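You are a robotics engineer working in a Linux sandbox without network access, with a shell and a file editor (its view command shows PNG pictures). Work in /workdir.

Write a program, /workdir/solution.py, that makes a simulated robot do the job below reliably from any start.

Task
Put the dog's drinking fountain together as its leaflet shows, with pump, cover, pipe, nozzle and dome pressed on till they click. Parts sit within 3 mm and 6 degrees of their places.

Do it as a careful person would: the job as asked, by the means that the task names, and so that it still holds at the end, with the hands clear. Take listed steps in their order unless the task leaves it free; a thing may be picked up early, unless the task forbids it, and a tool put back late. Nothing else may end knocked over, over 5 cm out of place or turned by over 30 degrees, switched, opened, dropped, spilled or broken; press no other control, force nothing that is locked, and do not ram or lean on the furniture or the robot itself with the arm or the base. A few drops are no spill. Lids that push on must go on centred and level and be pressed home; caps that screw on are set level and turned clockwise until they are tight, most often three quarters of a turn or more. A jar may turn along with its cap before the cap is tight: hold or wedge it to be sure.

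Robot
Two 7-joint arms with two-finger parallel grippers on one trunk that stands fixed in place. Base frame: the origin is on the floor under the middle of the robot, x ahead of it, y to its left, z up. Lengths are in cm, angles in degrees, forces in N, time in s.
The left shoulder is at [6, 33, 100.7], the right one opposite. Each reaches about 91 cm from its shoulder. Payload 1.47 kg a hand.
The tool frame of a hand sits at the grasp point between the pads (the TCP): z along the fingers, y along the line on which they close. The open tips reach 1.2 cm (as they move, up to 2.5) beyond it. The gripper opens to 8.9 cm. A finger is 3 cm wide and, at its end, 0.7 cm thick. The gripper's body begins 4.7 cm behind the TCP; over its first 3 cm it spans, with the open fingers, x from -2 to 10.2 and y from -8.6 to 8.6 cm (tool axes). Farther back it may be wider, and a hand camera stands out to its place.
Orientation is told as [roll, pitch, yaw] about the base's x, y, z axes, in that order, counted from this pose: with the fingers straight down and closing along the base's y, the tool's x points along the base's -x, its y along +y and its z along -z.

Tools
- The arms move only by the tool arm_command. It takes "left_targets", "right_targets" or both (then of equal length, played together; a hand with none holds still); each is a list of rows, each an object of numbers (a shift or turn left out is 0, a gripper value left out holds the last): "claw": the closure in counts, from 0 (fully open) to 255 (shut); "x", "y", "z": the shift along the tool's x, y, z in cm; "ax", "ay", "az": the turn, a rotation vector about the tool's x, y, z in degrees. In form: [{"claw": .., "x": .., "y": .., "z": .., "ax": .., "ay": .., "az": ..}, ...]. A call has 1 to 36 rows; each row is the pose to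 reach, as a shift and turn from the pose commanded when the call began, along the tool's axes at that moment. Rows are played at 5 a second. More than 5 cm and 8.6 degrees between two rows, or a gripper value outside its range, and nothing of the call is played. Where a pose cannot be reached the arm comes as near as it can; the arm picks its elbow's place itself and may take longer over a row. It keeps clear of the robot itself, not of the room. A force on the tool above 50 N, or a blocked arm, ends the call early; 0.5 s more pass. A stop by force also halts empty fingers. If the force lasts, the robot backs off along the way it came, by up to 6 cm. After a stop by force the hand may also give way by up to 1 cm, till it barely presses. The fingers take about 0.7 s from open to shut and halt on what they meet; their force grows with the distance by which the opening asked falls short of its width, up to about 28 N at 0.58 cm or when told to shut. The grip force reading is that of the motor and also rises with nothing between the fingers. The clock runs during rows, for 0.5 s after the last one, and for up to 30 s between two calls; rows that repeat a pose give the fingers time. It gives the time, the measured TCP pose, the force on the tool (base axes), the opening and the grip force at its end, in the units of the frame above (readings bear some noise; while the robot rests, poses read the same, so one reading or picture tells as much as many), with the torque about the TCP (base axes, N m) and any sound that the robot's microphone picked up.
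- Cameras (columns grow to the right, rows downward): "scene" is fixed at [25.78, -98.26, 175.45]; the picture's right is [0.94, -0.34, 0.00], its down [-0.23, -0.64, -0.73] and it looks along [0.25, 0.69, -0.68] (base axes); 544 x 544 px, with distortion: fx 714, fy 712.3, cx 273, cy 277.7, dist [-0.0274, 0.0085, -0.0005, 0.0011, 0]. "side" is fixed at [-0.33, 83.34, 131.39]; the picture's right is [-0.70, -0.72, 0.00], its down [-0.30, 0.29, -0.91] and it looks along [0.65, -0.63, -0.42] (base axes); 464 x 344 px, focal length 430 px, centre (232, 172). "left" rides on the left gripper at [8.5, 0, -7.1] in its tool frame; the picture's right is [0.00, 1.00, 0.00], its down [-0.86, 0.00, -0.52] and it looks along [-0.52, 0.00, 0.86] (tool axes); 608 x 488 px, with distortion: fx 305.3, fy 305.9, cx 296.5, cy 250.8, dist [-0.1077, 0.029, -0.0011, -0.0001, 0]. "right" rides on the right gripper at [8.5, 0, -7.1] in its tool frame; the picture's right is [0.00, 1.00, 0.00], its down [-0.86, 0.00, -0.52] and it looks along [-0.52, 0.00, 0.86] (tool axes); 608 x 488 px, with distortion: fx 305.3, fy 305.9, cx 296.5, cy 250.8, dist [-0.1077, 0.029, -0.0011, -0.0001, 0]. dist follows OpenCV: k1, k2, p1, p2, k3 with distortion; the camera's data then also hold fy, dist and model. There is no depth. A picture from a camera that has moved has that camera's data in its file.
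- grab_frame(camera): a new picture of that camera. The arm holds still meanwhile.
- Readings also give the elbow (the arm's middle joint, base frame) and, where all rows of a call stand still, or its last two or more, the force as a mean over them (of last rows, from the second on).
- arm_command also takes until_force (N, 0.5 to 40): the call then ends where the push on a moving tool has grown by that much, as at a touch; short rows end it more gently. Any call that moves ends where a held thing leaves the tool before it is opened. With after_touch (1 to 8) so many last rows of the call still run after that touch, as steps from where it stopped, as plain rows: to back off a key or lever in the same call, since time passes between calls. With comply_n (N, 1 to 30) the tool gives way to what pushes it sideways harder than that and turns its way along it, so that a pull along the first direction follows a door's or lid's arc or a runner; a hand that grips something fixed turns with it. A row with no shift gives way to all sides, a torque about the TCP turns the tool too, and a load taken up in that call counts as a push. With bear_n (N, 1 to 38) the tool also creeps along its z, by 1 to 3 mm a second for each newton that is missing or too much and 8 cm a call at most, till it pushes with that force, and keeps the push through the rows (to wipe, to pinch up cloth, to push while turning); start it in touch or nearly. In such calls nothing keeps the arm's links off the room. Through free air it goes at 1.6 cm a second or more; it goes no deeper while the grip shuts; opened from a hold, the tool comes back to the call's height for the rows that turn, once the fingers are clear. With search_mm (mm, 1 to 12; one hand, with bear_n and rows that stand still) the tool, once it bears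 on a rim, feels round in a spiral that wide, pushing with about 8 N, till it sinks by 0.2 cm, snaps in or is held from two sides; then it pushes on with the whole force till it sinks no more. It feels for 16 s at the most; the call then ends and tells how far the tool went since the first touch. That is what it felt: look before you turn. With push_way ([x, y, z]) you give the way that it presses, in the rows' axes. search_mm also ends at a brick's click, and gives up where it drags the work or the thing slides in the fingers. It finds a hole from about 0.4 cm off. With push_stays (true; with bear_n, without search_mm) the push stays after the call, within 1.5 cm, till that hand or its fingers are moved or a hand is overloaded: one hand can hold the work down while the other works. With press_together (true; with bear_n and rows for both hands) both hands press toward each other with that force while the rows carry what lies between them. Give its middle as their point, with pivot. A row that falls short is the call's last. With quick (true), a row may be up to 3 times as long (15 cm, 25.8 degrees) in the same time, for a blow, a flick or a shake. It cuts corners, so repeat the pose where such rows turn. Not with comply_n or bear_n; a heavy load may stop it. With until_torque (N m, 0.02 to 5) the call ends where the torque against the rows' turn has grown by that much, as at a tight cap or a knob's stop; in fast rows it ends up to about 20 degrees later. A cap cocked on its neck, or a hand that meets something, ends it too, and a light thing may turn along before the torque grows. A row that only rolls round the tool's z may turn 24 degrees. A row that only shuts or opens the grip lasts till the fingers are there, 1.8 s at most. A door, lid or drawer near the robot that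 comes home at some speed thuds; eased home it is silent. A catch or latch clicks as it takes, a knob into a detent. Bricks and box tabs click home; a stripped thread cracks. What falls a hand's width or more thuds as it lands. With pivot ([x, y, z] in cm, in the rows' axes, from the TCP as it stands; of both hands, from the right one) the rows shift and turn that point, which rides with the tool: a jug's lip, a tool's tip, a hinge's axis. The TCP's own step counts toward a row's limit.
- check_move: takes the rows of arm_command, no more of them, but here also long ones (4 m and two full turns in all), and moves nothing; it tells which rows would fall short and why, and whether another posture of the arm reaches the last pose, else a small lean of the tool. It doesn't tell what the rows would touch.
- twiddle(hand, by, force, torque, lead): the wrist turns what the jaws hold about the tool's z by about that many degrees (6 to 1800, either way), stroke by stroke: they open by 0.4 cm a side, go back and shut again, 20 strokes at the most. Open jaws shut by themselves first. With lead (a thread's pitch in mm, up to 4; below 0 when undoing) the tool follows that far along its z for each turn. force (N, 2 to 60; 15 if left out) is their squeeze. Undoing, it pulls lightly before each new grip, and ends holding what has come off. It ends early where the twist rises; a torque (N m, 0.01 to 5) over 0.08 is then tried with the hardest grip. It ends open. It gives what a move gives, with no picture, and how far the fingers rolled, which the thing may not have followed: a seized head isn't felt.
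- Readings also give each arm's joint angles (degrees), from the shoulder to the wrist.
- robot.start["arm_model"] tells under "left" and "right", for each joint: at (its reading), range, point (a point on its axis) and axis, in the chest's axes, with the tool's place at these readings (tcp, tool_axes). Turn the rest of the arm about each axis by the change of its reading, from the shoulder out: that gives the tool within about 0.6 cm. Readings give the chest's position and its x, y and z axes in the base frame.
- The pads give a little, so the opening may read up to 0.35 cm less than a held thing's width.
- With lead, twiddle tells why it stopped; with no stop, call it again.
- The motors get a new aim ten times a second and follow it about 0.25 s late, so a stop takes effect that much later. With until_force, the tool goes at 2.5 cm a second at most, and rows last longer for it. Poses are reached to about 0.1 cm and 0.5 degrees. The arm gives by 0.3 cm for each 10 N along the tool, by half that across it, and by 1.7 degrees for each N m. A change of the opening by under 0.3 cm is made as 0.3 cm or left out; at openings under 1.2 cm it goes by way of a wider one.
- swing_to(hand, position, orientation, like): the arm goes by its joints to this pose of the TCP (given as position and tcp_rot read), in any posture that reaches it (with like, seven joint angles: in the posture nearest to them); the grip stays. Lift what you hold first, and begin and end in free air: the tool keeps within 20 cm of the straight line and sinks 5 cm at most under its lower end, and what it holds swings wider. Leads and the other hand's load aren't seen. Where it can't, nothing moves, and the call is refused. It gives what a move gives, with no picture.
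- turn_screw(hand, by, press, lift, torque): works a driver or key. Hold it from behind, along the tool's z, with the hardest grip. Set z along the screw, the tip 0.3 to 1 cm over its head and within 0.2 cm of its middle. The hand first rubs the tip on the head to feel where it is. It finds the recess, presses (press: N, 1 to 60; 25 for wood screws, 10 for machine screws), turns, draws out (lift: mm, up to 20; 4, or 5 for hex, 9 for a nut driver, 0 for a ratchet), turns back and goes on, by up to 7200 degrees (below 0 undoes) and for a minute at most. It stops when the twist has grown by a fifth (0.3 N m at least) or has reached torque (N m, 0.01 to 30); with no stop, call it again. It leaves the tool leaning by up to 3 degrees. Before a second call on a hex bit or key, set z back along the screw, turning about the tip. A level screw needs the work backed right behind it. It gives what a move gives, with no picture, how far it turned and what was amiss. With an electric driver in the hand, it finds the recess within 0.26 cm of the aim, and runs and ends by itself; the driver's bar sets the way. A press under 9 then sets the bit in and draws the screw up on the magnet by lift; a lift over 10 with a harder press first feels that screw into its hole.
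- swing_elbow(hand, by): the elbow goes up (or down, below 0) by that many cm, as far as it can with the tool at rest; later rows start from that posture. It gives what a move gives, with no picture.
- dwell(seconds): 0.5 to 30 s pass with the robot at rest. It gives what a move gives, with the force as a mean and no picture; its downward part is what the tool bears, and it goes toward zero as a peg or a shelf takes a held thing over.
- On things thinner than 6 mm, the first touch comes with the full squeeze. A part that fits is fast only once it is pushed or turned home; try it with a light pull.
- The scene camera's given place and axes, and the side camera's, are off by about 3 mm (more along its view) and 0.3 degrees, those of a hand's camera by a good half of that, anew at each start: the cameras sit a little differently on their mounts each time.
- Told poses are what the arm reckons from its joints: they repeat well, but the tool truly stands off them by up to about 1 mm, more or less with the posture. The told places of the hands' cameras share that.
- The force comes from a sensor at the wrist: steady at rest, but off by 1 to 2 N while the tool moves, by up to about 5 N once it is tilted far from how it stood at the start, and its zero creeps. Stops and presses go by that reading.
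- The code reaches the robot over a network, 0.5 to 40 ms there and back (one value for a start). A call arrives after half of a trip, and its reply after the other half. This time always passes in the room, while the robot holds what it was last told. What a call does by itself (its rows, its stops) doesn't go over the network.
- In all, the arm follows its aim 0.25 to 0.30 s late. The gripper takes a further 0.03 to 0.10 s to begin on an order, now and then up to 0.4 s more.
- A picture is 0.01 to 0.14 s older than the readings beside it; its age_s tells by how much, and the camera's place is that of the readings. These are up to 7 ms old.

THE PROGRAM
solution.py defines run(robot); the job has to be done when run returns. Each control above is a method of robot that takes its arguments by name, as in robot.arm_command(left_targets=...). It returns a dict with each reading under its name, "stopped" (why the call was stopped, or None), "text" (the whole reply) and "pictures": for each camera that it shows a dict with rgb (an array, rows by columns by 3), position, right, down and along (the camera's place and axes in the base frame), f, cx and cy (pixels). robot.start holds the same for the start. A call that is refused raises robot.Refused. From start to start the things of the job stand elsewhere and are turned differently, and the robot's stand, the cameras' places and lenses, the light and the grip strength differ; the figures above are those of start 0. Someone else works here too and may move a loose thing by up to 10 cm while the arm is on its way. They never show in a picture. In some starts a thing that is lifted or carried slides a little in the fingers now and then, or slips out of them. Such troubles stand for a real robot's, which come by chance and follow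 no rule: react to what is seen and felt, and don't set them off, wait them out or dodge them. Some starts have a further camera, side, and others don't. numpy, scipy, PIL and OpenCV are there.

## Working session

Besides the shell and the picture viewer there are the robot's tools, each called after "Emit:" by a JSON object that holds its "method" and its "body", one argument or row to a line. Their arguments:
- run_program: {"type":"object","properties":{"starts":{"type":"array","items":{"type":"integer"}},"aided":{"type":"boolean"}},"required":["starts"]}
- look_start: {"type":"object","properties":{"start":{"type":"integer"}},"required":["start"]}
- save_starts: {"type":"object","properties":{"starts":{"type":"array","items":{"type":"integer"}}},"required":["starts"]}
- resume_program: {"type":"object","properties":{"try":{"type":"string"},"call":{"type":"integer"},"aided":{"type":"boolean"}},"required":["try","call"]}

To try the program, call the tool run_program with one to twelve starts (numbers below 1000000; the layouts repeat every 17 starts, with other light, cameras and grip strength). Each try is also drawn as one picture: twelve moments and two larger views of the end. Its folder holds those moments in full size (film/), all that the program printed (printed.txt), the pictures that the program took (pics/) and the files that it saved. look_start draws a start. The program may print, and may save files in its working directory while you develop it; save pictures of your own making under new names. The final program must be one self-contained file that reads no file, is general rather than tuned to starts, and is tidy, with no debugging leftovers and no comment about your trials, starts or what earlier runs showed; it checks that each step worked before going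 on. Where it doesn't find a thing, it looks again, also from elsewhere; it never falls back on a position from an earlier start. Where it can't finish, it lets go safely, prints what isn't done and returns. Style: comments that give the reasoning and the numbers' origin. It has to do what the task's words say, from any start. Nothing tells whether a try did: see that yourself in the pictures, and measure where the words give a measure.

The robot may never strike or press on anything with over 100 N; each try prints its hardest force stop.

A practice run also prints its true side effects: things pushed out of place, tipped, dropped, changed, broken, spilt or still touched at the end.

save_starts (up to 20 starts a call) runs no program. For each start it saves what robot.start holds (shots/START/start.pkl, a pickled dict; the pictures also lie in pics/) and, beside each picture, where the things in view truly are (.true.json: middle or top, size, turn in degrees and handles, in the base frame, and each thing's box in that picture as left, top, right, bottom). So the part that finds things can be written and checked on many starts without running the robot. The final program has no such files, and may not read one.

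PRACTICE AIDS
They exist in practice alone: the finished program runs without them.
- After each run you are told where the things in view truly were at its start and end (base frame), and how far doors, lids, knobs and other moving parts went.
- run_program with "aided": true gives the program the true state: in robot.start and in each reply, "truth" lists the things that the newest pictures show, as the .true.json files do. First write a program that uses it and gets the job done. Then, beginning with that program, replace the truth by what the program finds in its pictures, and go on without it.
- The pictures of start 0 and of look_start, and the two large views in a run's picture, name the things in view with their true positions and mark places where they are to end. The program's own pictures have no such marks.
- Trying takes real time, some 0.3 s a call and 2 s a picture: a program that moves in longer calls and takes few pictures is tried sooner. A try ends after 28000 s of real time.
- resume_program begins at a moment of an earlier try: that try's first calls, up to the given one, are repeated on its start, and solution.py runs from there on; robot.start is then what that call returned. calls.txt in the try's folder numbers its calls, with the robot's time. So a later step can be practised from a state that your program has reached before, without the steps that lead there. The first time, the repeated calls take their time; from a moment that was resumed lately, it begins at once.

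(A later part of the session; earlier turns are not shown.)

Emit:
{"method": "run_program", "body": {
  "starts": [133,134,135,136,137,138,139,140,141,142,143,144],
  "aided": true
}}

```text
start 133: the program ran to its end; ended at 463 s after 182 calls; force stops 0; side effects: none; picture: runs/027_start133/film.png
truly, at the start (base frame, cm): fountain basin middle [63.7, 4.6, 77.1], turned -87.0 degrees; impeller middle [74.0, 27.5, 75.3], turned -161.0 degrees; foam sleeve middle [49.9, -35.1, 75.7], turned -30.0 degrees; slotted tower middle [65.9, 23.4, 78.0], turned 162.0 degrees; filter holder middle [59.1, 49.4, 75.5], turned 18.0 degrees; charcoal filter middle [80.6, 10.7, 74.9], turned -111.0 degrees; charcoal filter middle [61.9, -35.2, 74.9], turned -164.0 degrees; steel drinking plate middle [74.2, -18.9, 75.2], turned 82.0 degrees; pump middle [48.4, -8.1, 75.6], turned 180.0 degrees; pump cover middle [50.9, -26.1, 75.6], turned -13.0 degrees; riser pipe middle [52.5, 29.4, 79.1], turned -75.0 degrees; nozzle middle [74.3, 32.3, 75.3], turned 77.0 degrees; splash dome middle [83.0, 36.0, 75.0], turned -116.0 degrees; peg stand middle [52.5, 29.4, 75.9], turned -75.0 degrees
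truly, at the end (base frame, cm): fountain basin middle [63.7, 4.6, 77.1], turned -87.0 degrees; impeller middle [74.0, 27.5, 75.3], turned -161.0 degrees; foam sleeve middle [49.9, -35.1, 75.7], turned -30.0 degrees; slotted tower middle [65.9, 23.4, 78.0], turned 162.0 degrees; filter holder middle [59.1, 49.4, 75.5], turned 18.0 degrees; charcoal filter middle [80.6, 10.7, 74.9], turned -111.0 degrees; charcoal filter middle [61.9, -35.2, 74.9], turned -164.0 degrees; steel drinking plate middle [74.2, -18.9, 75.2], turned 82.0 degrees; pump middle [61.1, -23.2, 75.7], turned -149.0 degrees; pump cover middle [50.9, -26.1, 75.6], turned -13.0 degrees; riser pipe middle [52.5, 29.4, 79.1], turned -75.0 degrees; nozzle middle [74.3, 32.3, 75.3], turned 77.0 degrees; splash dome middle [83.0, 36.0, 75.0], turned -116.0 degrees; peg stand middle [52.5, 29.4, 75.9], turned -75.0 degrees
The drops: ['dome', 'pump', 'tower', 'holder']
The pump: slipped (test).
The pump: the pump is no longer where it was.
The pump: it is nowhere to be seen.
The pump: the pump is no longer where it was.
The pump: it has to be taken in another way.
The pump: it has to be taken in another way.
Not done: the pump could not be fitted.
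{'arm_command': 1113.7, 'grab_frame': 70.0, 'check_move': 10.9, 'swing_to': 87.5} real 1586 cpu 125 mounts [array([ 0.11, -0.13,  0.06]), array([-0.06, -0.18, -0.37])] level 74.04025373976556

start 134: the program ran to its end; ended at 816 s after 571 calls; force stops 0; side effects: none; picture: runs/027_start134/film.png
truly, at the start (base frame, cm): fountain basin middle [64.6, 7.6, 77.1], turned -92.0 degrees; impeller middle [82.7, 20.3, 75.3], turned 123.0 degrees; foam sleeve middle [48.5, -34.5, 75.7], turned -117.0 degrees; slotted tower middle [62.9, 23.8, 78.0], turned -93.0 degrees; filter holder middle [68.0, 35.4, 75.5], turned 176.0 degrees; charcoal filter middle [53.7, -21.4, 74.9], turned -171.0 degrees; charcoal filter middle [63.7, -33.2, 74.9], turned -9.0 degrees; steel drinking plate middle [73.3, -13.1, 75.2], turned 108.0 degrees; pump middle [50.0, 13.5, 75.6], turned 129.0 degrees; pump cover middle [58.6, -11.5, 75.6], turned 124.0 degrees; riser pipe middle [51.3, 32.6, 79.1], turned -83.0 degrees; nozzle middle [58.1, 32.1, 75.3], turned -2.0 degrees; splash dome middle [75.9, 24.3, 75.0], turned 117.0 degrees
truly, at the end (base frame, cm): fountain basin middle [64.6, 7.6, 77.1], turned -92.0 degrees; impeller middle [64.7, 7.6, 77.5], turned 104.0 degrees; foam sleeve middle [64.7, 7.6, 77.3], turned -92.0 degrees; slotted tower middle [64.6, 7.6, 78.6], turned -109.0 degrees; filter holder middle [64.6, 7.6, 83.3], turned 133.0 degrees; charcoal filter middle [62.3, 5.8, 83.7], turned 131.0 degrees; charcoal filter middle [66.8, 9.4, 83.7], turned -48.0 degrees; steel drinking plate middle [64.6, 7.6, 85.2], turned 124.0 degrees; pump middle [64.6, 7.6, 76.2], turned 162.0 degrees; pump cover middle [64.6, 7.6, 78.8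], turned 139.0 degrees; riser pipe middle [64.6, 7.6, 83.5], turned -113.0 degrees; nozzle middle [64.6, 7.6, 88.2], turned 150.0 degrees; splash dome middle [64.6, 7.6, 89.9], turned 87.0 degrees; peg stand middle [51.3, 32.6, 75.9], turned -83.0 degrees
The drops: ['holder', 'pipe', 'filter', 'pump']
The pump: slipped (test).
The foam sleeve: stopped in row 1 (right hand): the held thing left the tool; the commanded pose is now the measured one.
The riser pipe: slipped (test).
The filter holder: slipped (test).
The charcoal filter: slipped (test).
The check: filter[-0.2  0.   0. ]/0 nozzle[-0.  0.  0.]/1 clicks 4
The check: filter[-0.2  0.   0. ]/0 nozzle[-0.  0.  0.]/0 dome[ 0.  -0.   0.1]/0 clicks 5
The fountain is put together.
{'arm_command': 2837.9, 'grab_frame': 106.7, 'check_move': 64.2, 'swing_to': 12.0} real 3320 cpu 121 mounts [array([-0.06,  0.28,  0.02]), array([-0.14,  0.01, -0.29])] level 73.99525373976556

start 135: the program ran to its end; ended at 315 s after 149 calls; force stops 0; side effects: none; picture: runs/027_start135/film.png
truly, at the start (base frame, cm): fountain basin middle [65.0, 17.0, 77.1], turned -90.0 degrees; impeller middle [72.0, 35.3, 75.3], turned 106.0 degrees; foam sleeve middle [53.2, -19.0, 75.7], turned 28.0 degrees; slotted tower middle [49.6, 21.1, 78.0], turned -101.0 degrees; filter holder middle [67.7, 57.5, 75.5], turned 148.0 degrees; charcoal filter middle [54.1, -3.3, 74.9], turned -12.0 degrees; charcoal filter middle [57.3, -30.5, 74.9], turned -163.0 degrees; steel drinking plate middle [70.3, -10.7, 75.2], turned 88.0 degrees; pump middle [81.1, 7.4, 75.6], turned 111.0 degrees; pump cover middle [48.1, -11.4, 75.6], turned 78.0 degrees; riser pipe middle [51.7, 44.9, 79.1], turned -98.0 degrees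; nozzle middle [51.2, 29.8, 75.3], turned 36.0 degrees; splash dome middle [81.8, 28.9, 75.0], turned 143.0 degrees; peg stand middle [51.7, 44.9, 75.9], turned -98.0 degrees
truly, at the end (base frame, cm): fountain basin middle [65.0, 17.0, 77.1], turned -90.0 degrees; impeller middle [72.4, 36.5, 75.0], turned 136.0 degrees; foam sleeve middle [53.2, -19.0, 75.7], turned 28.0 degrees; slotted tower middle [49.6, 21.1, 78.0], turned -101.0 degrees; filter holder middle [67.7, 57.5, 75.5], turned 148.0 degrees; charcoal filter middle [54.1, -3.3, 74.9], turned -12.0 degrees; charcoal filter middle [57.3, -30.5, 74.9], turned -163.0 degrees; steel drinking plate middle [70.3, -10.7, 75.2], turned 88.0 degrees; pump middle [65.0, 17.0, 76.2], turned 100.0 degrees; pump cover middle [48.1, -11.4, 75.6], turned 78.0 degrees; riser pipe middle [51.7, 44.9, 79.1], turned -98.0 degrees; nozzle middle [51.2, 29.8, 75.3], turned 36.0 degrees; splash dome middle [81.8, 28.9, 75.0], turned 143.0 degrees; peg stand middle [51.7, 44.9, 75.9], turned -98.0 degrees
The drops: ['filter', 'nozzle', 'cover', 'impeller']
The impeller: slipped (test).
The impeller: it has to be taken in another way.
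The impeller: it has to be taken in another way.
The impeller: it has to be taken in another way.
The impeller: it has to be taken in another way.
The impeller: it has to be taken in another way.
Not done: the impeller could not be fitted.
{'arm_command': 783.3, 'grab_frame': 45.5, 'check_move': 69.9} real 1210 cpu 115 mounts [array([-0.07, -0.13, -0.25]), array([ 0.04,  0.  , -0.05])] level 74.00025373976555

start 136: the program ran to its end; ended at 1161 s after 688 calls; force stops 0; side effects: none; picture: runs/027_start136/film.png
truly, at the start (base frame, cm): fountain basin middle [76.1, 12.1, 77.1], turned 78.0 degrees; impeller middle [63.3, 34.9, 75.3], turned -136.0 degrees; foam sleeve middle [72.9, -30.5, 75.7], turned -67.0 degrees; slotted tower middle [53.6, 17.7, 78.0], turned -70.0 degrees; filter holder middle [74.3, 50.6, 75.5], turned 152.0 degrees; charcoal filter middle [60.8, -37.5, 74.9], turned 88.0 degrees; charcoal filter middle [50.6, -34.6, 74.9], turned -17.0 degrees; steel drinking plate middle [75.8, -16.2, 75.2], turned -45.0 degrees; pump middle [50.7, -5.6, 75.6], turned 8.0 degrees; pump cover middle [55.3, -14.5, 75.6], turned -63.0 degrees; riser pipe middle [52.1, 35.9, 79.1], turned -72.0 degrees; nozzle middle [60.8, 5.7, 75.3], turned -100.0 degrees; splash dome middle [73.8, 37.0, 75.0], turned 61.0 degrees; peg stand middle [52.1, 35.9, 75.9], turned -72.0 degrees
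truly, at the end (base frame, cm): fountain basin middle [76.1, 12.1, 77.1], turned 78.0 degrees; impeller middle [76.2, 12.1, 77.5], turned -150.0 degrees; foam sleeve middle [76.1, 12.0, 77.3], turned -42.0 degrees; slotted tower middle [76.1, 12.1, 78.6], turned -71.0 degrees; filter holder middle [76.1, 12.1, 83.3], turned 135.0 degrees; charcoal filter middle [74.1, 9.9, 83.7], turned 138.0 degrees; charcoal filter middle [77.9, 14.1, 83.7], turned -44.0 degrees; steel drinking plate middle [76.1, 12.1, 85.2], turned -30.0 degrees; pump middle [76.1, 12.1, 76.2], turned 0.0 degrees; pump cover middle [76.1, 12.1, 78.8], turned -45.0 degrees; riser pipe middle [76.1, 12.1, 83.5], turned -100.0 degrees; nozzle middle [76.1, 12.1, 88.2], turned 170.0 degrees; splash dome middle [76.1, 12.1, 89.9], turned 46.0 degrees; peg stand middle [52.1, 35.9, 75.9], turned -72.0 degrees
The drops: ['pump', 'cover', 'pipe', 'filter']
The pump: slipped (test).
The pump cover: the pump cover is no longer where it was.
The pump cover: slipped (test).
The pump cover: it has to be taken in another way.
The riser pipe: slipped (test).
The charcoal filter: slipped (test).
The check: filter[-0.  -0.2  0. ]/0 filter[-0.2  0.   0. ]/0 nozzle[-0.  0.  0.]/1 clicks 4
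The check: filter[-0.  -0.2  0. ]/0 filter[-0.2  0.   0. ]/0 nozzle[-0.  0.  0.]/1 dome[0.  0.  0.1]/1 clicks 5
The fountain is put together.
{'arm_command': 4048.3, 'grab_frame': 139.9, 'check_move': 117.5, 'swing_to': 30.9} real 4734 cpu 224 mounts [array([-0.08,  0.09, -0.12]), array([-0.1 , -0.09, -0.08])] level 73.97525373976555

start 137: the program ran to its end; ended at 1135 s after 646 calls; force stops 0; side effects: none; picture: runs/027_start137/film.png
truly, at the start (base frame, cm): fountain basin middle [70.6, 4.2, 77.1], turned -98.0 degrees; impeller middle [77.5, 25.2, 75.3], turned 27.0 degrees; foam sleeve middle [52.3, -35.1, 75.7], turned 165.0 degrees; slotted tower middle [53.8, 5.7, 78.0], turned 15.0 degrees; filter holder middle [67.0, 24.4, 75.5], turned 169.0 degrees; charcoal filter middle [57.1, -16.2, 74.9], turned -35.0 degrees; charcoal filter middle [72.9, -42.3, 74.9], turned -17.0 degrees; steel drinking plate middle [87.0, -23.3, 75.2], turned 127.0 degrees; pump middle [69.5, -32.6, 75.6], turned -136.0 degrees; pump cover middle [60.0, -29.9, 75.6], turned -50.0 degrees; riser pipe middle [53.7, 23.9, 79.1], turned -91.0 degrees; nozzle middle [62.4, 35.2, 75.3], turned 173.0 degrees; splash dome middle [81.4, 42.7, 75.0], turned 124.0 degrees; peg stand middle [53.7, 23.9, 75.9], turned -91.0 degrees
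truly, at the end (base frame, cm): fountain basin middle [70.6, 4.2, 77.1], turned -98.0 degrees; impeller middle [70.7, 4.2, 77.5], turned 1.0 degrees; foam sleeve middle [70.7, 4.2, 77.3], turned -162.0 degrees; slotted tower middle [70.7, 4.2, 78.6], turned 15.0 degrees; filter holder middle [70.7, 4.2, 83.3], turned 151.0 degrees; charcoal filter middle [72.2, 6.6, 83.7], turned -31.0 degrees; charcoal filter middle [69.2, 1.9, 83.7], turned 151.0 degrees; steel drinking plate middle [70.7, 4.2, 85.2], turned 158.0 degrees; pump middle [70.6, 4.2, 76.2], turned -61.0 degrees; pump cover middle [70.6, 4.2, 78.8], turned -21.0 degrees; riser pipe middle [70.6, 4.2, 83.5], turned -100.0 degrees; nozzle middle [62.4, 11.5, 75.3], turned 146.0 degrees; splash dome middle [81.4, 42.7, 75.0], turned 124.0 degrees
The drops: ['pump', 'plate', 'pipe', 'nozzle']
The pump: slipped (test).
The pump: it has to be taken in another way.
The pump: it has to be taken in another way.
The pump: it has to be taken in another way.
The pump: it has to be taken in another way.
The riser pipe: slipped (test).
The steel plate: slipped (test).
The nozzle: slipped (test).
The nozzle: there is no way to bring it to its place.
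The nozzle: there is no way to bring it to its place.
The nozzle: there is no way to bring it to its place.
The nozzle: there is no way to bring it to its place.
The nozzle: there is no way to bring it to its place.
Not done: the nozzle could not be fitted.
{'arm_command': 3449.2, 'grab_frame': 161.9, 'check_move': 148.6, 'swing_to': 75.8} real 4212 cpu 202 mounts [array([-0.34, -0.06,  0.3 ]), array([-0.2 ,  0.06, -0.01])] level 74.03525373976555

start 138: the program ran to its end; ended at 1176 s after 748 calls; force stops 0; side effects: none; picture: runs/027_start138/film.png
truly, at the start (base frame, cm): fountain basin middle [70.6, 6.5, 77.1], turned -9.0 degrees; impeller middle [53.9, 6.0, 75.3], turned -154.0 degrees; foam sleeve middle [50.9, -21.2, 75.7], turned 32.0 degrees; slotted tower middle [84.2, 28.8, 78.0], turned -155.0 degrees; filter holder middle [68.0, 46.9, 75.5], turned 157.0 degrees; charcoal filter middle [61.4, -13.7, 74.9], turned 97.0 degrees; charcoal filter middle [59.2, -37.7, 74.9], turned -101.0 degrees; steel drinking plate middle [76.1, -14.5, 75.2], turned 74.0 degrees; pump middle [79.6, -30.0, 75.6], turned 47.0 degrees; pump cover middle [48.4, -4.3, 75.6], turned 135.0 degrees; riser pipe middle [49.4, 30.2, 79.1], turned -83.0 degrees; nozzle middle [62.2, 26.6, 75.3], turned 169.0 degrees; splash dome middle [61.9, 34.5, 75.0], turned 161.0 degrees; peg stand middle [49.4, 30.2, 75.9], turned -83.0 degrees
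truly, at the end (base frame, cm): fountain basin middle [70.6, 6.5, 77.1], turned -9.0 degrees; impeller middle [70.6, 6.5, 77.5], turned -137.0 degrees; foam sleeve middle [70.6, 6.6, 77.3], turned 60.0 degrees; slotted tower middle [70.5, 6.5, 78.6], turned -163.0 degrees; filter holder middle [70.6, 6.5, 83.3], turned 138.0 degrees; charcoal filter middle [72.3, 8.6, 83.7], turned -42.0 degrees; charcoal filter middle [68.7, 4.4, 83.7], turned 138.0 degrees; steel drinking plate middle [70.6, 6.6, 85.2], turned 88.0 degrees; pump middle [70.6, 6.5, 76.2], turned 73.0 degrees; pump cover middle [70.6, 6.6, 78.8], turned 165.0 degrees; riser pipe middle [70.6, 6.6, 83.5], turned 35.0 degrees; nozzle middle [70.6, 6.6, 88.2], turned 19.0 degrees; splash dome middle [70.6, 6.6, 89.9], turned 146.0 degrees; peg stand middle [49.4, 30.2, 75.9], turned -83.0 degrees
The drops: ['tower', 'sleeve', 'nozzle', 'pipe']
The pump: the pump is no longer where it was.
The foam sleeve: slipped (test).
The riser pipe: slipped (test).
The riser pipe: it does not go in.
The slotted tower: slipped (test).
The slotted tower: the slotted tower is no longer where it was.
The nozzle: slipped (test).
The check: filter[-0.2  0.1  0. ]/0 nozzle[-0.   0.1  0. ]/1 clicks 4
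The check: filter[-0.2  0.1  0. ]/0 nozzle[-0.   0.1  0. ]/0 dome[0.  0.1 0.1]/0 clicks 5
The fountain is put together.
{'arm_command': 4273.1, 'grab_frame': 152.8, 'check_move': 183.7, 'swing_to': 21.2} real 5013 cpu 182 mounts [array([ 0.1 , -0.03,  0.2 ]), array([-0.09,  0.18,  0.36])] level 74.02525373976556

start 139: the program ran to its end; ended at 1015 s after 640 calls; force stops 0; side effects: none; picture: runs/027_start139/film.png
truly, at the start (base frame, cm): fountain basin middle [66.1, 1.5, 77.1], turned -94.0 degrees; impeller middle [56.7, 38.1, 75.3], turned -91.0 degrees; foam sleeve middle [54.4, -37.3, 75.7], turned -69.0 degrees; slotted tower middle [62.8, 24.0, 78.0], turned 59.0 degrees; filter holder middle [84.1, 39.8, 75.5], turned 146.0 degrees; charcoal filter middle [60.0, -21.6, 74.9], turned -70.0 degrees; charcoal filter middle [64.4, -43.5, 74.9], turned 89.0 degrees; steel drinking plate middle [74.9, -25.3, 75.2], turned 169.0 degrees; pump middle [51.9, -14.4, 75.6], turned 4.0 degrees; pump cover middle [44.4, -0.7, 75.6], turned 30.0 degrees; riser pipe middle [48.7, 20.0, 79.1], turned -93.0 degrees; nozzle middle [53.5, 44.4, 75.3], turned 18.0 degrees; splash dome middle [91.3, 21.1, 75.0], turned 153.0 degrees; peg stand middle [48.7, 20.0, 75.9], turned -93.0 degrees
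truly, at the end (base frame, cm): fountain basin middle [66.4, 1.7, 77.1], turned -94.0 degrees; impeller middle [66.3, 1.7, 77.5], turned -119.0 degrees; foam sleeve middle [66.4, 1.7, 77.3], turned -40.0 degrees; slotted tower middle [66.4, 1.7, 78.6], turned 44.0 degrees; filter holder middle [66.4, 1.7, 83.3], turned 116.0 degrees; charcoal filter middle [63.9, 0.3, 83.7], turned 118.0 degrees; charcoal filter middle [69.1, 2.9, 83.7], turned -66.0 degrees; steel drinking plate middle [66.4, 1.7, 85.2], turned 155.0 degrees; pump middle [66.4, 1.7, 76.2], turned -67.0 degrees; pump cover middle [66.4, 1.7, 78.8], turned 43.0 degrees; riser pipe middle [66.4, 1.7, 83.5], turned -107.0 degrees; nozzle middle [66.4, 1.7, 88.2], turned 150.0 degrees; splash dome middle [66.4, 1.7, 89.9], turned 138.0 degrees
The drops: ['holder', 'pump', 'filter', 'sleeve']
The pump: slipped (test).
The pump: it has to be taken in another way.
The foam sleeve: slipped (test).
The filter holder: slipped (test).
The filter holder: stopped in row 8 (left hand): the held thing left the tool; the commanded pose is now the measured one.
The charcoal filter: slipped (test).
The charcoal filter: there is no way to put it down as it is held.
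The check: filter[ 0.1 -0.2  0. ]/0 nozzle[-0.  0.  0.]/1 clicks 4
The check: filter[ 0.1 -0.2  0. ]/0 nozzle[-0.  0.  0.]/0 dome[ 0.  -0.   0.1]/0 clicks 5
The fountain is put together.
{'arm_command': 3414.5, 'grab_frame': 129.4, 'check_move': 156.6, 'swing_to': 26.8} real 4098 cpu 172 mounts [array([ 0.11,  0.29, -0.07]), array([-0.36, -0.09, -0.05])] level 74.02525373976556

start 140: the program ran to its end; ended at 691 s after 338 calls; force stops 0; side effects: fountain cover on the floor; picture: runs/027_start140/film.png
truly, at the start (base frame, cm): fountain basin middle [67.1, 6.7, 77.1], turned 90.0 degrees; impeller middle [58.4, 20.8, 75.3], turned 150.0 degrees; foam sleeve middle [64.1, -8.1, 75.7], turned -95.0 degrees; slotted tower middle [71.1, 25.2, 78.0], turned 97.0 degrees; filter holder middle [74.6, 45.0, 75.5], turned 57.0 degrees; charcoal filter middle [53.3, -23.7, 74.9], turned 16.0 degrees; charcoal filter middle [50.2, -34.6, 74.9], turned 3.0 degrees; steel drinking plate middle [77.3, -19.9, 75.2], turned 111.0 degrees; pump middle [48.9, -10.7, 75.6], turned 74.0 degrees; pump cover middle [49.5, 19.8, 75.6], turned 164.0 degrees; riser pipe middle [50.4, 33.5, 79.1], turned -82.0 degrees; nozzle middle [80.5, 32.5, 75.3], turned -83.0 degrees; splash dome middle [82.9, 24.2, 75.0], turned -67.0 degrees; peg stand middle [50.4, 33.5, 75.9], turned -82.0 degrees
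truly, at the end (base frame, cm): fountain basin middle [67.1, 6.7, 77.1], turned 90.0 degrees; impeller middle [67.0, 6.7, 77.5], turned 136.0 degrees; foam sleeve middle [64.1, -8.1, 75.7], turned -95.0 degrees; slotted tower middle [71.1, 25.2, 78.0], turned 97.0 degrees; filter holder middle [74.6, 45.0, 75.5], turned 57.0 degrees; charcoal filter middle [53.3, -23.7, 74.9], turned 16.0 degrees; charcoal filter middle [50.2, -34.6, 74.9], turned 3.0 degrees; steel drinking plate middle [77.3, -19.9, 75.2], turned 111.0 degrees; pump middle [67.1, 6.7, 76.2], turned 89.0 degrees; pump cover middle [-10.8, 23.0, 1.4], turned 89.0 degrees; riser pipe middle [50.4, 33.5, 79.1], turned -82.0 degrees; nozzle middle [80.5, 32.5, 75.3], turned -83.0 degrees; splash dome middle [82.9, 24.2, 75.0], turned -67.0 degrees; peg stand middle [50.4, 33.5, 75.9], turned -82.0 degrees
The drops: ['dome', 'tower', 'plate', 'cover']
The pump cover: slipped (test).
The pump cover: it is nowhere to be seen.
The pump cover: it is nowhere to be seen.
The pump cover: it is nowhere to be seen.
The pump cover: it is nowhere to be seen.
The pump cover: it is nowhere to be seen.
Not done: the pump cover could not be fitted.
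{'arm_command': 1671.6, 'grab_frame': 137.9, 'check_move': 15.5, 'swing_to': 215.2} real 2293 cpu 91 mounts [array([-0.05,  0.15,  0.18]), array([ 0.02,  0.06, -0.05])] level 74.00525373976555

start 141: the program ran to its end; ended at 937 s after 582 calls; force stops 0; side effects: none; picture: runs/027_start141/film.png
truly, at the start (base frame, cm): fountain basin middle [68.5, 9.3, 77.1], turned -5.0 degrees; impeller middle [53.2, 25.7, 76.1], turned -9.0 degrees; foam sleeve middle [51.9, -30.8, 75.7], turned 167.0 degrees; slotted tower middle [67.5, 26.8, 78.0], turned 171.0 degrees; filter holder middle [71.0, 42.3, 75.5], turned -166.0 degrees; charcoal filter middle [45.4, 10.1, 74.9], turned 60.0 degrees; charcoal filter middle [62.3, -23.0, 74.9], turned 52.0 degrees; steel drinking plate middle [80.7, -20.2, 75.2], turned 108.0 degrees; pump middle [72.3, -35.1, 75.6], turned -68.0 degrees; pump cover middle [57.5, -10.5, 75.6], turned -165.0 degrees; riser pipe middle [53.8, 32.2, 79.1], turned -75.0 degrees; nozzle middle [63.2, 28.5, 75.3], turned 89.0 degrees; splash dome middle [84.0, 31.5, 75.0], turned -93.0 degrees; peg stand middle [53.8, 32.2, 75.9], turned -75.0 degrees
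truly, at the end (base frame, cm): fountain basin middle [68.5, 9.3, 77.1], turned -5.0 degrees; impeller middle [68.5, 9.3, 77.5], turned 30.0 degrees; foam sleeve middle [68.6, 9.2, 77.3], turned 163.0 degrees; slotted tower middle [68.6, 9.3, 78.6], turned 155.0 degrees; filter holder middle [68.6, 9.3, 83.3], turned 170.0 degrees; charcoal filter middle [69.2, 11.9, 83.7], turned -11.0 degrees; charcoal filter middle [68.3, 6.4, 83.7], turned 172.0 degrees; steel drinking plate middle [68.6, 9.3, 85.2], turned 123.0 degrees; pump middle [68.5, 9.3, 76.2], turned -40.0 degrees; pump cover middle [68.5, 9.3, 78.8], turned -147.0 degrees; riser pipe middle [68.5, 9.3, 83.5], turned -90.0 degrees; nozzle middle [68.5, 9.3, 88.2], turned -63.0 degrees; splash dome middle [81.2, 19.9, 75.1], turned 165.0 degrees; peg stand middle [53.8, 32.2, 75.9], turned -75.0 degrees
The drops: ['nozzle', 'dome', 'cover', 'sleeve']
The pump cover: slipped (test).
The foam sleeve: slipped (test).
The nozzle: slipped (test).
The check: filter[ 0.7 -0.2  0. ]/0 filter[-0.2 -0.1  0. ]/0 nozzle[-0.  0.  0.]/0 clicks 4
The dome: slipped (test).
The dome: there is no way to bring it to its place.
The dome: there is no way to bring it to its place.
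The dome: there is no way to bring it to its place.
The dome: there is no way to bring it to its place.
The dome: there is no way to bring it to its place.
Not done: the dome could not be fitted.
{'arm_command': 3282.3, 'grab_frame': 125.5, 'check_move': 63.3, 'swing_to': 10.2} real 3803 cpu 149 mounts [array([-0.01, -0.02, -0.13]), array([-0.07, -0.09, -0.26])] level 73.98525373976557

start 142: the program ran to its end; ended at 1008 s after 632 calls; force stops 0; side effects: none; picture: runs/027_start142/film.png
truly, at the start (base frame, cm): fountain basin middle [66.6, 0.9, 77.1], turned -170.0 degrees; impeller middle [55.8, 40.1, 75.3], turned -156.0 degrees; foam sleeve middle [61.4, -25.2, 75.7], turned 108.0 degrees; slotted tower middle [61.2, 25.0, 78.0], turned -171.0 degrees; filter holder middle [77.5, 40.0, 75.5], turned -116.0 degrees; charcoal filter middle [46.9, -4.4, 74.9], turned 135.0 degrees; charcoal filter middle [52.9, -37.5, 74.9], turned 7.0 degrees; steel drinking plate middle [75.7, -24.0, 75.2], turned 29.0 degrees; pump middle [52.4, -24.1, 75.6], turned -127.0 degrees; pump cover middle [63.6, -40.1, 75.6], turned -133.0 degrees; riser pipe middle [49.4, 24.8, 79.1], turned -89.0 degrees; nozzle middle [82.5, 13.5, 75.3], turned 33.0 degrees; splash dome middle [73.5, 26.6, 75.0], turned -80.0 degrees; peg stand middle [49.4, 24.8, 75.9], turned -89.0 degrees
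truly, at the end (base frame, cm): fountain basin middle [66.6, 0.9, 77.1], turned -170.0 degrees; impeller middle [66.7, 0.8, 77.5], turned 164.0 degrees; foam sleeve middle [66.6, 0.9, 77.3], turned 130.0 degrees; slotted tower middle [66.6, 0.8, 78.6], turned 175.0 degrees; filter holder middle [66.6, 0.9, 83.3], turned -180.0 degrees; charcoal filter middle [66.6, -2.0, 83.7], turned -179.0 degrees; charcoal filter middle [66.5, 3.8, 83.7], turned 1.0 degrees; steel drinking plate middle [66.7, 0.9, 85.2], turned 61.0 degrees; pump middle [66.6, 0.9, 76.2], turned -108.0 degrees; pump cover middle [66.6, 0.9, 78.8], turned -103.0 degrees; riser pipe middle [66.6, 0.9, 83.5], turned -106.0 degrees; nozzle middle [66.6, 0.9, 88.2], turned -161.0 degrees; splash dome middle [66.6, 0.9, 89.9], turned -110.0 degrees
The drops: ['pipe', 'filter', 'pump']
The pump: slipped (test).
The pump: it has to be taken in another way.
The riser pipe: slipped (test).
The charcoal filter: slipped (test).
The charcoal filter: it has to be taken in another way.
The charcoal filter: it is not in the fingers as it was taken.
The check: nozzle[-0.1 -0.1  0.1]/4 clicks 4
The check: nozzle[-0. -0.  0.]/0 dome[0.  0.  0.1]/0 clicks 5
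The fountain is put together.
{'arm_command': 3443.8, 'grab_frame': 123.5, 'check_move': 97.0, 'swing_to': 5.8} real 4027 cpu 178 mounts [array([-0.44, -0.01,  0.26]), array([-0.22, -0.3 , -0.02])] level 73.95025373976556

start 143: the program ran to its end; ended at 481 s after 197 calls; force stops 0; side effects: none; picture: runs/027_start143/film.png
truly, at the start (base frame, cm): fountain basin middle [66.9, 9.6, 77.1], turned -84.0 degrees; impeller middle [47.4, 27.1, 75.3], turned -102.0 degrees; foam sleeve middle [44.7, -16.2, 75.7], turned 59.0 degrees; slotted tower middle [63.6, 27.7, 78.0], turned -55.0 degrees; filter holder middle [72.7, 49.3, 75.5], turned 65.0 degrees; charcoal filter middle [46.5, 0.9, 74.9], turned 127.0 degrees; charcoal filter middle [64.3, -37.4, 74.9], turned -60.0 degrees; steel drinking plate middle [65.7, -15.6, 75.2], turned -86.0 degrees; pump middle [48.3, 19.9, 75.6], turned -113.0 degrees; pump cover middle [51.6, -27.5, 75.6], turned -150.0 degrees; riser pipe middle [53.4, 34.7, 79.1], turned -87.0 degrees; nozzle middle [48.6, 42.3, 75.8], turned -177.0 degrees; splash dome middle [79.5, 28.8, 75.0], turned 127.0 degrees; peg stand middle [53.4, 34.7, 75.9], turned -87.0 degrees
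truly, at the end (base frame, cm): fountain basin middle [66.9, 9.6, 77.1], turned -84.0 degrees; impeller middle [52.6, -9.9, 75.0], turned -149.0 degrees; foam sleeve middle [44.7, -16.2, 75.7], turned 59.0 degrees; slotted tower middle [63.6, 27.7, 78.0], turned -55.0 degrees; filter holder middle [72.7, 49.3, 75.5], turned 65.0 degrees; charcoal filter middle [46.5, 0.9, 74.9], turned 127.0 degrees; charcoal filter middle [64.3, -37.4, 74.9], turned -60.0 degrees; steel drinking plate middle [65.7, -15.6, 75.2], turned -86.0 degrees; pump middle [66.9, 9.6, 76.2], turned -144.0 degrees; pump cover middle [51.6, -27.5, 75.6], turned -150.0 degrees; riser pipe middle [53.4, 34.7, 79.1], turned -87.0 degrees; nozzle middle [48.6, 42.3, 75.8], turned -177.0 degrees; splash dome middle [79.5, 28.8, 75.0], turned 127.0 degrees; peg stand middle [53.4, 34.7, 75.9], turned -87.0 degrees
The drops: ['nozzle', 'dome', 'impeller', 'pipe']
The impeller: slipped (test).
The impeller: the impeller is no longer where it was.
The impeller: the impeller is no longer where it was.
The impeller: it has to be taken in another way.
The impeller: it has to be taken in another way.
The impeller: the impeller is no longer where it was.
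Not done: the impeller could not be fitted.
{'arm_command': 1205.7, 'grab_frame': 67.2, 'swing_to': 40.3, 'check_move': 54.4} real 1652 cpu 151 mounts [array([ 0.01, -0.22, -0.14]), array([-0.01,  0.19, -0.01])] level 74.02525373976556

start 144: the program ran to its end; ended at 868 s after 549 calls; force stops 0; side effects: none; picture: runs/027_start144/film.png
truly, at the start (base frame, cm): fountain basin middle [66.2, -1.7, 77.1], turned -87.0 degrees; impeller middle [69.2, 24.8, 75.3], turned 173.0 degrees; foam sleeve middle [62.4, -45.8, 75.7], turned 160.0 degrees; slotted tower middle [52.4, 47.2, 78.0], turned -71.0 degrees; filter holder middle [67.3, 43.5, 75.5], turned -134.0 degrees; charcoal filter middle [49.7, -10.2, 74.9], turned -88.0 degrees; charcoal filter middle [48.0, -27.5, 74.9], turned -101.0 degrees; steel drinking plate middle [75.1, -32.7, 75.2], turned 162.0 degrees; pump middle [55.8, -28.1, 75.6], turned 176.0 degrees; pump cover middle [78.9, -18.4, 75.6], turned -28.0 degrees; riser pipe middle [52.0, 24.9, 79.1], turned -97.0 degrees; nozzle middle [48.0, 2.2, 75.3], turned -121.0 degrees; splash dome middle [72.6, 18.2, 75.0], turned 89.0 degrees; peg stand middle [52.0, 24.9, 75.9], turned -97.0 degrees
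truly, at the end (base frame, cm): fountain basin middle [66.2, -1.7, 77.1], turned -87.0 degrees; impeller middle [66.2, -1.8, 77.5], turned 149.0 degrees; foam sleeve middle [66.2, -1.7, 77.3], turned -157.0 degrees; slotted tower middle [66.2, -1.7, 78.6], turned 70.0 degrees; filter holder middle [66.2, -1.8, 83.3], turned 178.0 degrees; charcoal filter middle [66.2, 1.0, 83.7], turned -3.0 degrees; charcoal filter middle [66.3, -4.7, 83.7], turned 179.0 degrees; steel drinking plate middle [66.2, -1.8, 85.2], turned -168.0 degrees; pump middle [66.2, -1.7, 76.2], turned -155.0 degrees; riser pipe middle [66.2, -1.7, 83.5], turned -113.0 degrees; nozzle middle [66.2, -1.8, 88.2], turned 140.0 degrees; splash dome middle [66.2, -1.8, 89.9], turned 75.0 degrees
The drops: ['pipe', 'nozzle', 'tower', 'filter']
The riser pipe: slipped (test).
The slotted tower: slipped (test).
The charcoal filter: slipped (test).
The nozzle: slipped (test).
The check: filter[ 0.1 -0.2  0. ]/0 nozzle[-0. -0.  0.]/0 clicks 4
The check: filter[ 0.1 -0.2  0. ]/0 nozzle[-0.  -0.1  0. ]/0 dome[ 0.  -0.1  0.1]/0 clicks 5
The fountain is put together.
{'arm_command': 2999.1, 'grab_frame': 114.5, 'check_move': 59.5, 'swing_to': 18.1} real 3503 cpu 124 mounts [array([-0.19, -0.19, -0.18]), array([-0.09,  0.06, -0.15])] level 74.07154873524189
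```

```bash
cd /workdir; for s in 133 135; do echo == $s; sed -n '/DROPPED/,$p' runs/027_start$s/log.txt | grep -v -E 'nudge|lower free=True|search .*none' | cut -c1-150 | head -48; done
```

```text
== 133
  DROPPED pump at [60.63  6.38 81.72]
The pump: slipped (test).
 pic10 left t142 [55.63  4.59 97.18] tilt39 az0 w8.8
  stack True 0.72 [63.76  4.54 77.17] e[ 0.06 -0.06  0.07] a0.0 top e[ 0.06 -0.06  0.07] a0.0
 pic11 left t144 [52.47  6.45 97.18] tilt39 az0 w8.8
 pic12 left t146 [53.53  6.34 92.09] tilt39 az-0 w8.8
  search pump: 0.48 [59.11  3.74 76.24] lean180 e[0.01 0.04 0.04] a0.0
ROUTE pump right [59.29  3.09 79.34] tilt40 az-75 -> [ 61.3  -24.39  75.74] cpu5
 pic13 right t166 [59.2   3.11 87.64] tilt40 az-75 w8.89
  confirm pump True 0.52 [59.11  3.84 76.24] lean180 e[0.01 0.14 0.04] a0.0
 pic14 right t172 [59.34  3.19 81.33] tilt40 az-75 w4.88
  confirm pump False 0.14 [59.11  3.84 76.24] lean180 e[0.01 0.14 0.04] a0.0
The pump: the pump is no longer where it was.
 pic15 left t186 [55.54  4.4  98.4 ] tilt39 az-0 w8.8
  stack True 0.72 [63.77  4.57 77.17] e[ 0.07 -0.03  0.07] a0.0 top e[ 0.07 -0.03  0.07] a0.0
 pic16 left t188 [51.25  3.37 98.42] tilt39 az0 w8.8
 pic17 left t190 [52.18  3.13 92.78] tilt39 az-0 w8.8
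 pic18 left t197 [46.7  49.99 87.92] tilt39 az0 w8.8
  UNWIND left [-33. -33.   0. 128.   0.  84.  -3.]
 pic19 left t213 [64.78 50.02 90.28] tilt39 az0 w8.8
 pic20 left t216 [46.69 30.09 87.75] tilt39 az0 w8.8
  UNWIND left [-34. -32.   0. 128.   0.  84.  -3.]
 pic21 left t231 [64.75 30.15 89.87] tilt39 az-0 w8.8
 pic22 left t236 [46.88  9.85 87.73] tilt39 az-0 w8.8
 pic23 left t240 [64.8   9.99 87.37] tilt39 az-0 w8.8
 pic24 right t254 [ 46.95 -10.02  89.89] tilt39 az-0 w8.89
 pic25 right t259 [ 64.89 -10.08  87.85] tilt39 az-0 w8.89
 pic26 right t264 [ 46.88 -29.89  87.33] tilt39 az0 w8.89
  UNWIND right [-33. -33.   0. 128.  -0.  85.  -2.]
 pic27 right t280 [ 64.89 -30.    90.05] tilt39 az0 w8.89
 pic28 right t284 [ 46.82 -49.91  87.79] tilt39 az0 w8.89
  UNWIND right [-33. -32.   0. 128.   0.  84.  -3.]
 pic29 right t297 [ 64.88 -50.    90.32] tilt39 az-0 w8.89
The pump: it is nowhere to be seen.
 pic30 left t307 [55.62  4.72 98.3 ] tilt39 az-0 w8.8
  stack True 0.72 [63.75  4.59 77.17] e[ 0.05 -0.01  0.07] a0.0 top e[ 0.05 -0.01  0.07] a0.0
 pic31 right t314 [ 56.72 -50.06  99.6 ] tilt39 az-0 w8.89
 pic32 right t316 [ 57.83 -49.99  92.21] tilt39 az0 w8.89
 pic33 left t323 [46.81 50.06 91.84] tilt39 az-0 w8.8
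 pic34 left t326 [64.94 50.   88.59] tilt39 az-0 w8.8
  UNWIND left [-34. -33.   0. 128.   0.  84.  -3.]
 pic35 left t335 [46.8  30.11 90.91] tilt39 az0 w8.8
  search pump: 0.53 [60.59  0.86 76.34] lean90 e[ 1.49 -2.84  0.14] a90.0
ROUTE pump right [60.54  0.95 78.45] tilt15 az-64 -> [ 61.3  -24.39  75.74] cpu4
 pic36 right t351 [60.62  0.98 86.45] tilt15 az-64 w8.89
  confirm pump False 0.08 [60.59  0.86 76.34] lean90 e[ 1.49 -2.84  0.14] a90.0
  search pump: 0.51 [59.06  3.73 76.24] lean180 e[-0.04  0.03  0.04] a0.0
The pump: the pump is no longer where it was.
== 135
  DROPPED impeller at [71.86 35.38 78.92]
The impeller: slipped (test).
 pic14 left t190 [56.91 17.06 97.17] tilt39 az-0 w8.81
  stack True 0.63 [64.99 17.03 77.13] e[-0.01  0.03  0.03] a0.0 top e[-0.    0.03  0.  ] a0.0
 pic15 left t192 [63.71 35.35 97.15] tilt39 az0 w8.81
 pic16 left t194 [64.73 35.41 92.15] tilt39 az0 w8.81
  search impeller: 0.54 [72.38 36.45 74.99] lean77 e[-0.02 -0.05 -0.01] a57.6 cpu4
ROUTE impeller left [72.62 37.46 76.93] tilt17 az77 -> [50.25  6.5  74.  ] cpu4
 pic17 left t206 [72.62 37.55 86.93] tilt17 az77 w8.81
  confirm impeller True 0.87 [72.44 36.37 74.98] lean77 e[ 0.04 -0.13 -0.02] a58.4 cpu3
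 pic18 left t214 [72.68 37.37 79.95] tilt17 az76 w3.71
  confirm impeller True 0.38 [72.56 36.86 75.2 ] lean56 e[0.16 0.36 0.2 ] a60.9 cpu4
The impeller: it has to be taken in another way.
 pic19 left t223 [56.81 17.07 97.09] tilt39 az-0 w8.89
  stack True 0.62 [65.03 16.95 77.13] e[ 0.03 -0.05  0.03] a0.0 top e[ 0.03 -0.05  0.  ] a0.0
 pic20 left t226 [64.55 37.19 97.12] tilt39 az0 w8.89
ROUTE impeller left [72.95 38.73 77.46] tilt25 az58 -> seat cpu4
 pic21 left t234 [72.94 38.86 87.92] tilt26 az58 w8.89
  confirm impeller True 0.81 [72.48 36.36 74.99] lean77 e[ 0.08 -0.14 -0.01] a58.3 cpu3
The impeller: it has to be taken in another way.
 pic22 left t240 [56.77 17.03 96.91] tilt39 az-0 w8.89
  stack True 0.64 [65.02 16.97 77.13] e[ 0.02 -0.03  0.03] a0.0 top e[ 0.03 -0.04  0.  ] a0.0
 pic23 left t243 [64.91 38.75 97.2 ] tilt39 az-0 w8.89
ROUTE impeller left [72.87 37.93 77.06] tilt17 az76 -> [63.75  0.25 74.  ] cpu5
 pic24 left t251 [72.86 37.91 86.95] tilt17 az76 w8.89
  confirm impeller True 0.95 [72.43 36.45 74.99] lean77 e[ 0.03 -0.05 -0.01] a58.3 cpu3
 pic25 left t259 [72.85 38.05 79.98] tilt17 az76 w3.74
  confirm impeller True 0.51 [72.52 36.85 75.09] lean66 e[0.12 0.35 0.09] a63.8 cpu3
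The impeller: it has to be taken in another way.
 pic26 left t268 [56.84 16.95 97.07] tilt40 az-0 w8.81
  stack True 0.63 [65.02 16.93 77.13] e[ 0.02 -0.07  0.03] a0.0 top e[ 0.02 -0.07  0.  ] a0.0
 pic27 left t271 [64.69 38.1  97.07] tilt38 az0 w8.81
ROUTE impeller left [73.16 38.5  77.25] tilt6 az69 -> seat cpu6
 pic28 left t281 [73.15 38.43 86.73] tilt6 az69 w8.81
  confirm impeller True 0.92 [72.41 36.38 74.99] lean77 e[ 0.01 -0.12 -0.01] a58.1 cpu5
The impeller: it has to be taken in another way.
 pic29 left t290 [56.85 16.91 97.02] tilt40 az0 w8.81
  stack True 0.65 [65.03 17.01 77.13] e[0.03 0.01 0.03] a0.0 top e[0.03 0.01 0.  ] a0.0
 pic30 left t292 [65.07 38.36 97.15] tilt38 az-0 w8.81
ROUTE impeller left [72.63 37.28 77.41] tilt17 az76 -> [50.25  6.5  74.  ] cpu4
 pic31 left t300 [72.59 37.38 86.95] tilt17 az76 w8.81
  confirm impeller True 0.91 [72.48 36.38 74.98] lean77 e[ 0.08 -0.12 -0.02] a58.0 cpu3
 pic32 left t308 [72.68 37.29 79.9 ] tilt17 az76 w3.71
  confirm impeller True 0.73 [72.54 36.5  75.04] lean69 e[0.14 0.   0.04] a54.2 cpu3
The impeller: it has to be taken in another way.
Not done: the impeller could not be fitted.
{'arm_command': 783.3, 'grab_frame': 45.5, 'check_move': 69.9} real 1210 cpu 115 mounts [array([-0.07, -0.13, -0.25]), array([ 0.04,  0.  , -0.05])] l
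```

```bash
cd /workdir; grep -h pockets runs/027_start1*/log.txt | awk '{print $NF}' | tr '\n' ' '; echo; grep -n -E 'pockets|INSERT|FEEL' runs/027_start141/log.txt | sed -n '12,34p' | cut -c1-100
```

```text
y1.0 y1.0 y-2.0 y-2.5 y1.5 y1.5 y1.5 y1.0 y0.0 y1.5 y-2.5 y-2.0 y2.0 y2.5 y-1.5 y-2.5 y1.0 y0.5 y-2.5 y-3.0 y0.5 y0.5 y-2.5 y-3.0 y3.0 y3.0 y3.5 y3.5 y-3.0 y-2.5 y2.5 y3.0 
227:  INSERT True h0.64
234:  FEEL 0.02 clicks=3 t498
255:  INSERT True h0.06
262:  FEEL -0.04 clicks=3 t542
274:  pockets e[-0.06  0.05 -0.01] a0.0 y0.5
279:  pockets e[-0.03  0.07 -0.01] a0.0 y0.5
281:  INSERT True h1.19
290:  FEEL 0.16 clicks=3 t594
302:  pockets e[-0.07 -0.04 -0.01] a0.0 y-2.5
307:  pockets e[-0.05  0.01 -0.01] a0.0 y-3.0
309:  INSERT True h1.41
317:  FEEL 0.80 clicks=3 t645
324:  FEEL 0.78 clicks=3 t654
331:  FEEL -0.05 clicks=3 t663
348:  INSERT True h-0.02
355:  FEEL 0.02 clicks=3 t724
395:  INSERT True h0.11
408:  FEEL -0.03 clicks=4 t846
```

```bash
cd /workdir; f(){ sed -n "/DROPPED $2/,\$p" runs/027_start$1/log.txt | grep -v -E 'nudge|lower free=True|search .*none|UNWIND|  stack |tilt(38|39|40) az-?0 w8' | cut -c1-130 | sed -n "$3p"; echo; }; f 133 pump 19,40; f 137 pump 1,34; f 137 nozzle 1,7; f 141 dome 1,6; f 143 impeller 1,36
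```

```text
  confirm pump True 0.57 [59.11  3.75 76.24] lean180 e[0.01 0.05 0.04] a0.0
 pic40 right t386 [59.12  2.81 81.3 ] tilt50 az90 w4.88
  confirm pump True 0.56 [59.15  3.75 76.24] lean180 e[0.05 0.05 0.04] a0.0
   grip 2.6 -> 3.41 25.4N F[ 0.5  0.7 -0.1]
 pic41 right t398 [ 62.2  -25.99  84.87] tilt40 az-60 w3.41
  hold 0.75 d[0.04 0.06 0.03] r[ 0. -0.  0.] e[-0.09  0.11  0.04] a91.0
   sink free=False off[-0.04 -0.05  0.54]
ROUTE pump left [ 59.3  -21.17  76.8 ] tilt50 az-60 -> seat cpu4
 pic42 left t421 [ 59.33 -21.22  87.17] tilt50 az-60 w8.8
  confirm pump True 0.34 [ 60.96 -22.96  76.21] lean65 e[-0.14  0.24  0.51] a88.6
The pump: it has to be taken in another way.
ROUTE pump left [ 59.81 -21.16  77.42] tilt38 az-57 -> seat cpu4
 pic45 left t456 [ 59.67 -21.17  86.88] tilt38 az-58 w8.8
  confirm pump True 0.51 [ 61.18 -23.28  75.74] lean90 e[ 0.08 -0.08  0.04] a90.2
The pump: it has to be taken in another way.
Not done: the pump could not be fitted.
{'arm_command': 1113.7, 'grab_frame': 70.0, 'check_move': 10.9, 'swing_to': 87.5} real 1586 cpu 125 mounts [array([ 0.11, -0.13,  

  DROPPED pump at [68.17 -9.27 81.8 ]
The pump: slipped (test).
  confirm slotted tower False 0.00 [53.8   5.74 78.04] lean0 e[0.1  5.64 0.04] a0.0
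  search slotted tower: 0.73 [53.65  0.14 78.04] lean0 e[-0.05  0.04  0.04] a0.0
  search pump: 0.58 [ 69.05 -22.38  75.64] lean180 e[-0.05  0.02  0.04] a0.0
ROUTE pump right [ 68.12 -22.63  77.58] tilt50 az15 -> [ 55.64 -25.55  75.74] cpu4
 pic12 right t163 [ 68.16 -22.65  86.57] tilt50 az15 w8.81
  confirm pump True 0.68 [ 69.03 -22.42  75.64] lean180 e[-0.07 -0.02  0.04] a0.0
 pic13 right t169 [ 68.09 -22.67  80.75] tilt50 az15 w4.92
  confirm pump True 0.66 [ 69.03 -22.46  75.64] lean180 e[-0.07 -0.06  0.04] a0.0
   grip 2.6 -> 3.37 18.8N F[-1.   0.4  0. ]
 pic14 right t180 [ 55.82 -25.67  84.96] tilt40 az-30 w3.37
  hold 0.63 d[-0.02  0.05 -0.01] r[ 0. -0.  0.] e[-0.03 -0.08  0.11] a90.1
   sink free=False off[0.03 0.06 0.47]
ROUTE pump left [ 52.13 -23.53  76.81] tilt57 az-30 -> seat cpu5
 pic15 left t204 [ 52.12 -23.56  86.92] tilt57 az-30 w8.88
  confirm pump True 0.46 [ 54.24 -24.34  75.74] lean90 e[0.04 0.26 0.04] a91.1
 pic16 left t209 [ 52.14 -23.13  80.8 ] tilt57 az-30 w4.88
  confirm pump True 0.36 [ 53.85 -24.2   76.2 ] lean65 e[-0.35  0.4   0.5 ] a92.4
The pump: it has to be taken in another way.
ROUTE pump left [ 51.97 -23.19  77.44] tilt38 az-28 -> seat cpu4
 pic19 left t255 [ 51.96 -23.22  86.78] tilt38 az-28 w8.88
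  confirm pump True 0.55 [ 54.24 -24.37  75.73] lean90 e[0.04 0.23 0.03] a89.8
The pump: it has to be taken in another way.
ROUTE pump left [ 52.14 -23.11  76.81] tilt57 az-31 -> seat cpu4
 pic22 left t294 [ 52.02 -23.17  87.06] tilt57 az-32 w8.88
  confirm pump True 0.39 [ 53.88 -24.22  76.18] lean67 e[-0.32  0.38  0.48] a91.5
The pump: it has to be taken in another way.
ROUTE pump right [ 52.06 -23.2   77.53] tilt34 az151 -> seat cpu4
 pic25 right t328 [ 52.09 -23.27  87.29] tilt34 az151 w8.81
  confirm pump True 0.66 [ 54.31 -24.72  75.73] lean90 e[ 0.11 -0.12  0.03] a90.0
The pump: it has to be taken in another way.
ROUTE pump left [ 53.15 -24.02  77.3 ] tilt50 az-31 -> [59.   -7.25 74.04] cpu3
 pic28 left t363 [ 53.11 -23.96  86.83] tilt50 az-31 w8.88

  DROPPED nozzle at [66.42 23.69 84.06]
The nozzle: slipped (test).
  search nozzle: 0.76 [62.38 11.6  75.33] lean90 e[-0.02  0.1   0.03] a89.6 cpu2
The nozzle: there is no way to bring it to its place.
  search nozzle: 0.60 [62.53 12.11 75.59] lean142 e[0.13 0.61 0.29] a126.6
The nozzle: there is no way to bring it to its place.
  search nozzle: 0.58 [62.41 11.69 75.33] lean90 e[0.01 0.19 0.03] a90.7

  DROPPED dome at [74.15 20.93 88.75]
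The dome: slipped (test).
 pic73 left t873 [66.22 20.77 97.23] tilt39 az-1 w8.8
 pic74 left t875 [67.19 20.93 92.24] tilt39 az1 w8.8
  search dome: 0.84 [81.14 19.87 74.99] lean180 e[-0.06 -0.03 -0.11] a0.0
The dome: there is no way to bring it to its place.

  DROPPED impeller at [47.44 27.22 78.97]
The impeller: slipped (test).
  search impeller: 0.72 [47.61 27.93 75.02] lean77 e[0.01 0.03 0.02] a1.0 cpu9
ROUTE impeller right [47.19 25.96 76.87] tilt44 az78 -> [ 53.   -10.    74.03] cpu5
 pic24 right t267 [47.26 25.91 87.73] tilt44 az78 w8.88
  confirm impeller True 0.83 [47.58 27.93 75.02] lean77 e[-0.02  0.03  0.02] a1.1 cpu3
 pic25 right t275 [47.18 25.99 80.03] tilt44 az78 w3.63
  confirm impeller True 0.89 [47.56 27.89 75.02] lean77 e[-0.04 -0.01  0.02] a1.3 cpu3
   grip 1.4 -> 2.21 16.7N F[ 0.1 -0.1  0.5]
 pic26 right t287 [54.31 -9.68 85.67] tilt33 az15 w2.21
  hold 0.24 d[-0.91 -0.02  0.04] r[ -0.19 -21.84  -0.35] e[-0.23 -0.1   0.35] a23.7
   sink free=False off[0.05 0.11 0.86]
ROUTE impeller left [ 53.   -10.    78.26] tilt0 az-45 -> seat
 pic27 left t307 [52.98 -9.96 86.14] tilt0 az-45 w8.88
  confirm impeller False 0.27 [ 53.   -10.    75.28] lean0 e[ 0.4  -0.1   0.28] a76.0
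  search impeller: 0.67 [52.63 -9.89 75.01] lean77 e[0.03 0.01 0.01] a22.6 cpu7
The impeller: the impeller is no longer where it was.
ROUTE impeller right [ 51.31 -10.07  76.96] tilt37 az8 -> [ 53.5  -19.25  74.03] cpu4
 pic30 right t334 [ 51.41 -10.18  86.59] tilt37 az8 w8.8
  confirm impeller True 0.54 [52.7  -9.83 75.02] lean77 e[0.1  0.07 0.02] a27.3 cpu3
 pic31 right t342 [51.37 -9.87 80.09] tilt37 az3 w3.72
  confirm impeller False 0.20 [52.7  -9.83 75.02] lean77 e[0.1  0.07 0.02] a27.3 cpu3
The impeller: the impeller is no longer where it was.
  search impeller: 0.57 [52.72 -9.8  75.02] lean77 e[0.12 0.1  0.02] a29.2 cpu6
ROUTE impeller left [51.39 -9.82 76.97] tilt37 az-179 -> [ 53.   -10.    74.03] cpu4
  !! cannot reach left [51.39 -9.82 76.97] tilt37 az-179
ROUTE impeller right [51.39 -9.82 76.97] tilt37 az-179 -> [60.5  -5.   74.03] cpu4
 pic35 right t398 [51.48 -9.77 87.18] tilt37 az-179 w8.88
  confirm impeller True 0.54 [52.18 -9.88 75.12] lean65 e[-0.42  0.02  0.12] a33.6 cpu3
The impeller: it has to be taken in another way.
ROUTE impeller left [49.96 -9.77 77.07] tilt32 az-3 -> seat cpu4
 pic38 left t438 [49.96 -9.76 86.66] tilt33 az-3 w8.88
  confirm impeller True 0.63 [52.68 -9.93 75.01] lean77 e[ 0.08 -0.03  0.01] a26.2 cpu3
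The impeller: it has to be taken in another way.
ROUTE impeller right [ 51.35 -10.02  76.96] tilt37 az4 -> [ 53.5  -19.25  74.03] cpu4
 pic41 right t459 [ 51.34 -10.03  86.6 ] tilt37 az4 w8.84
```

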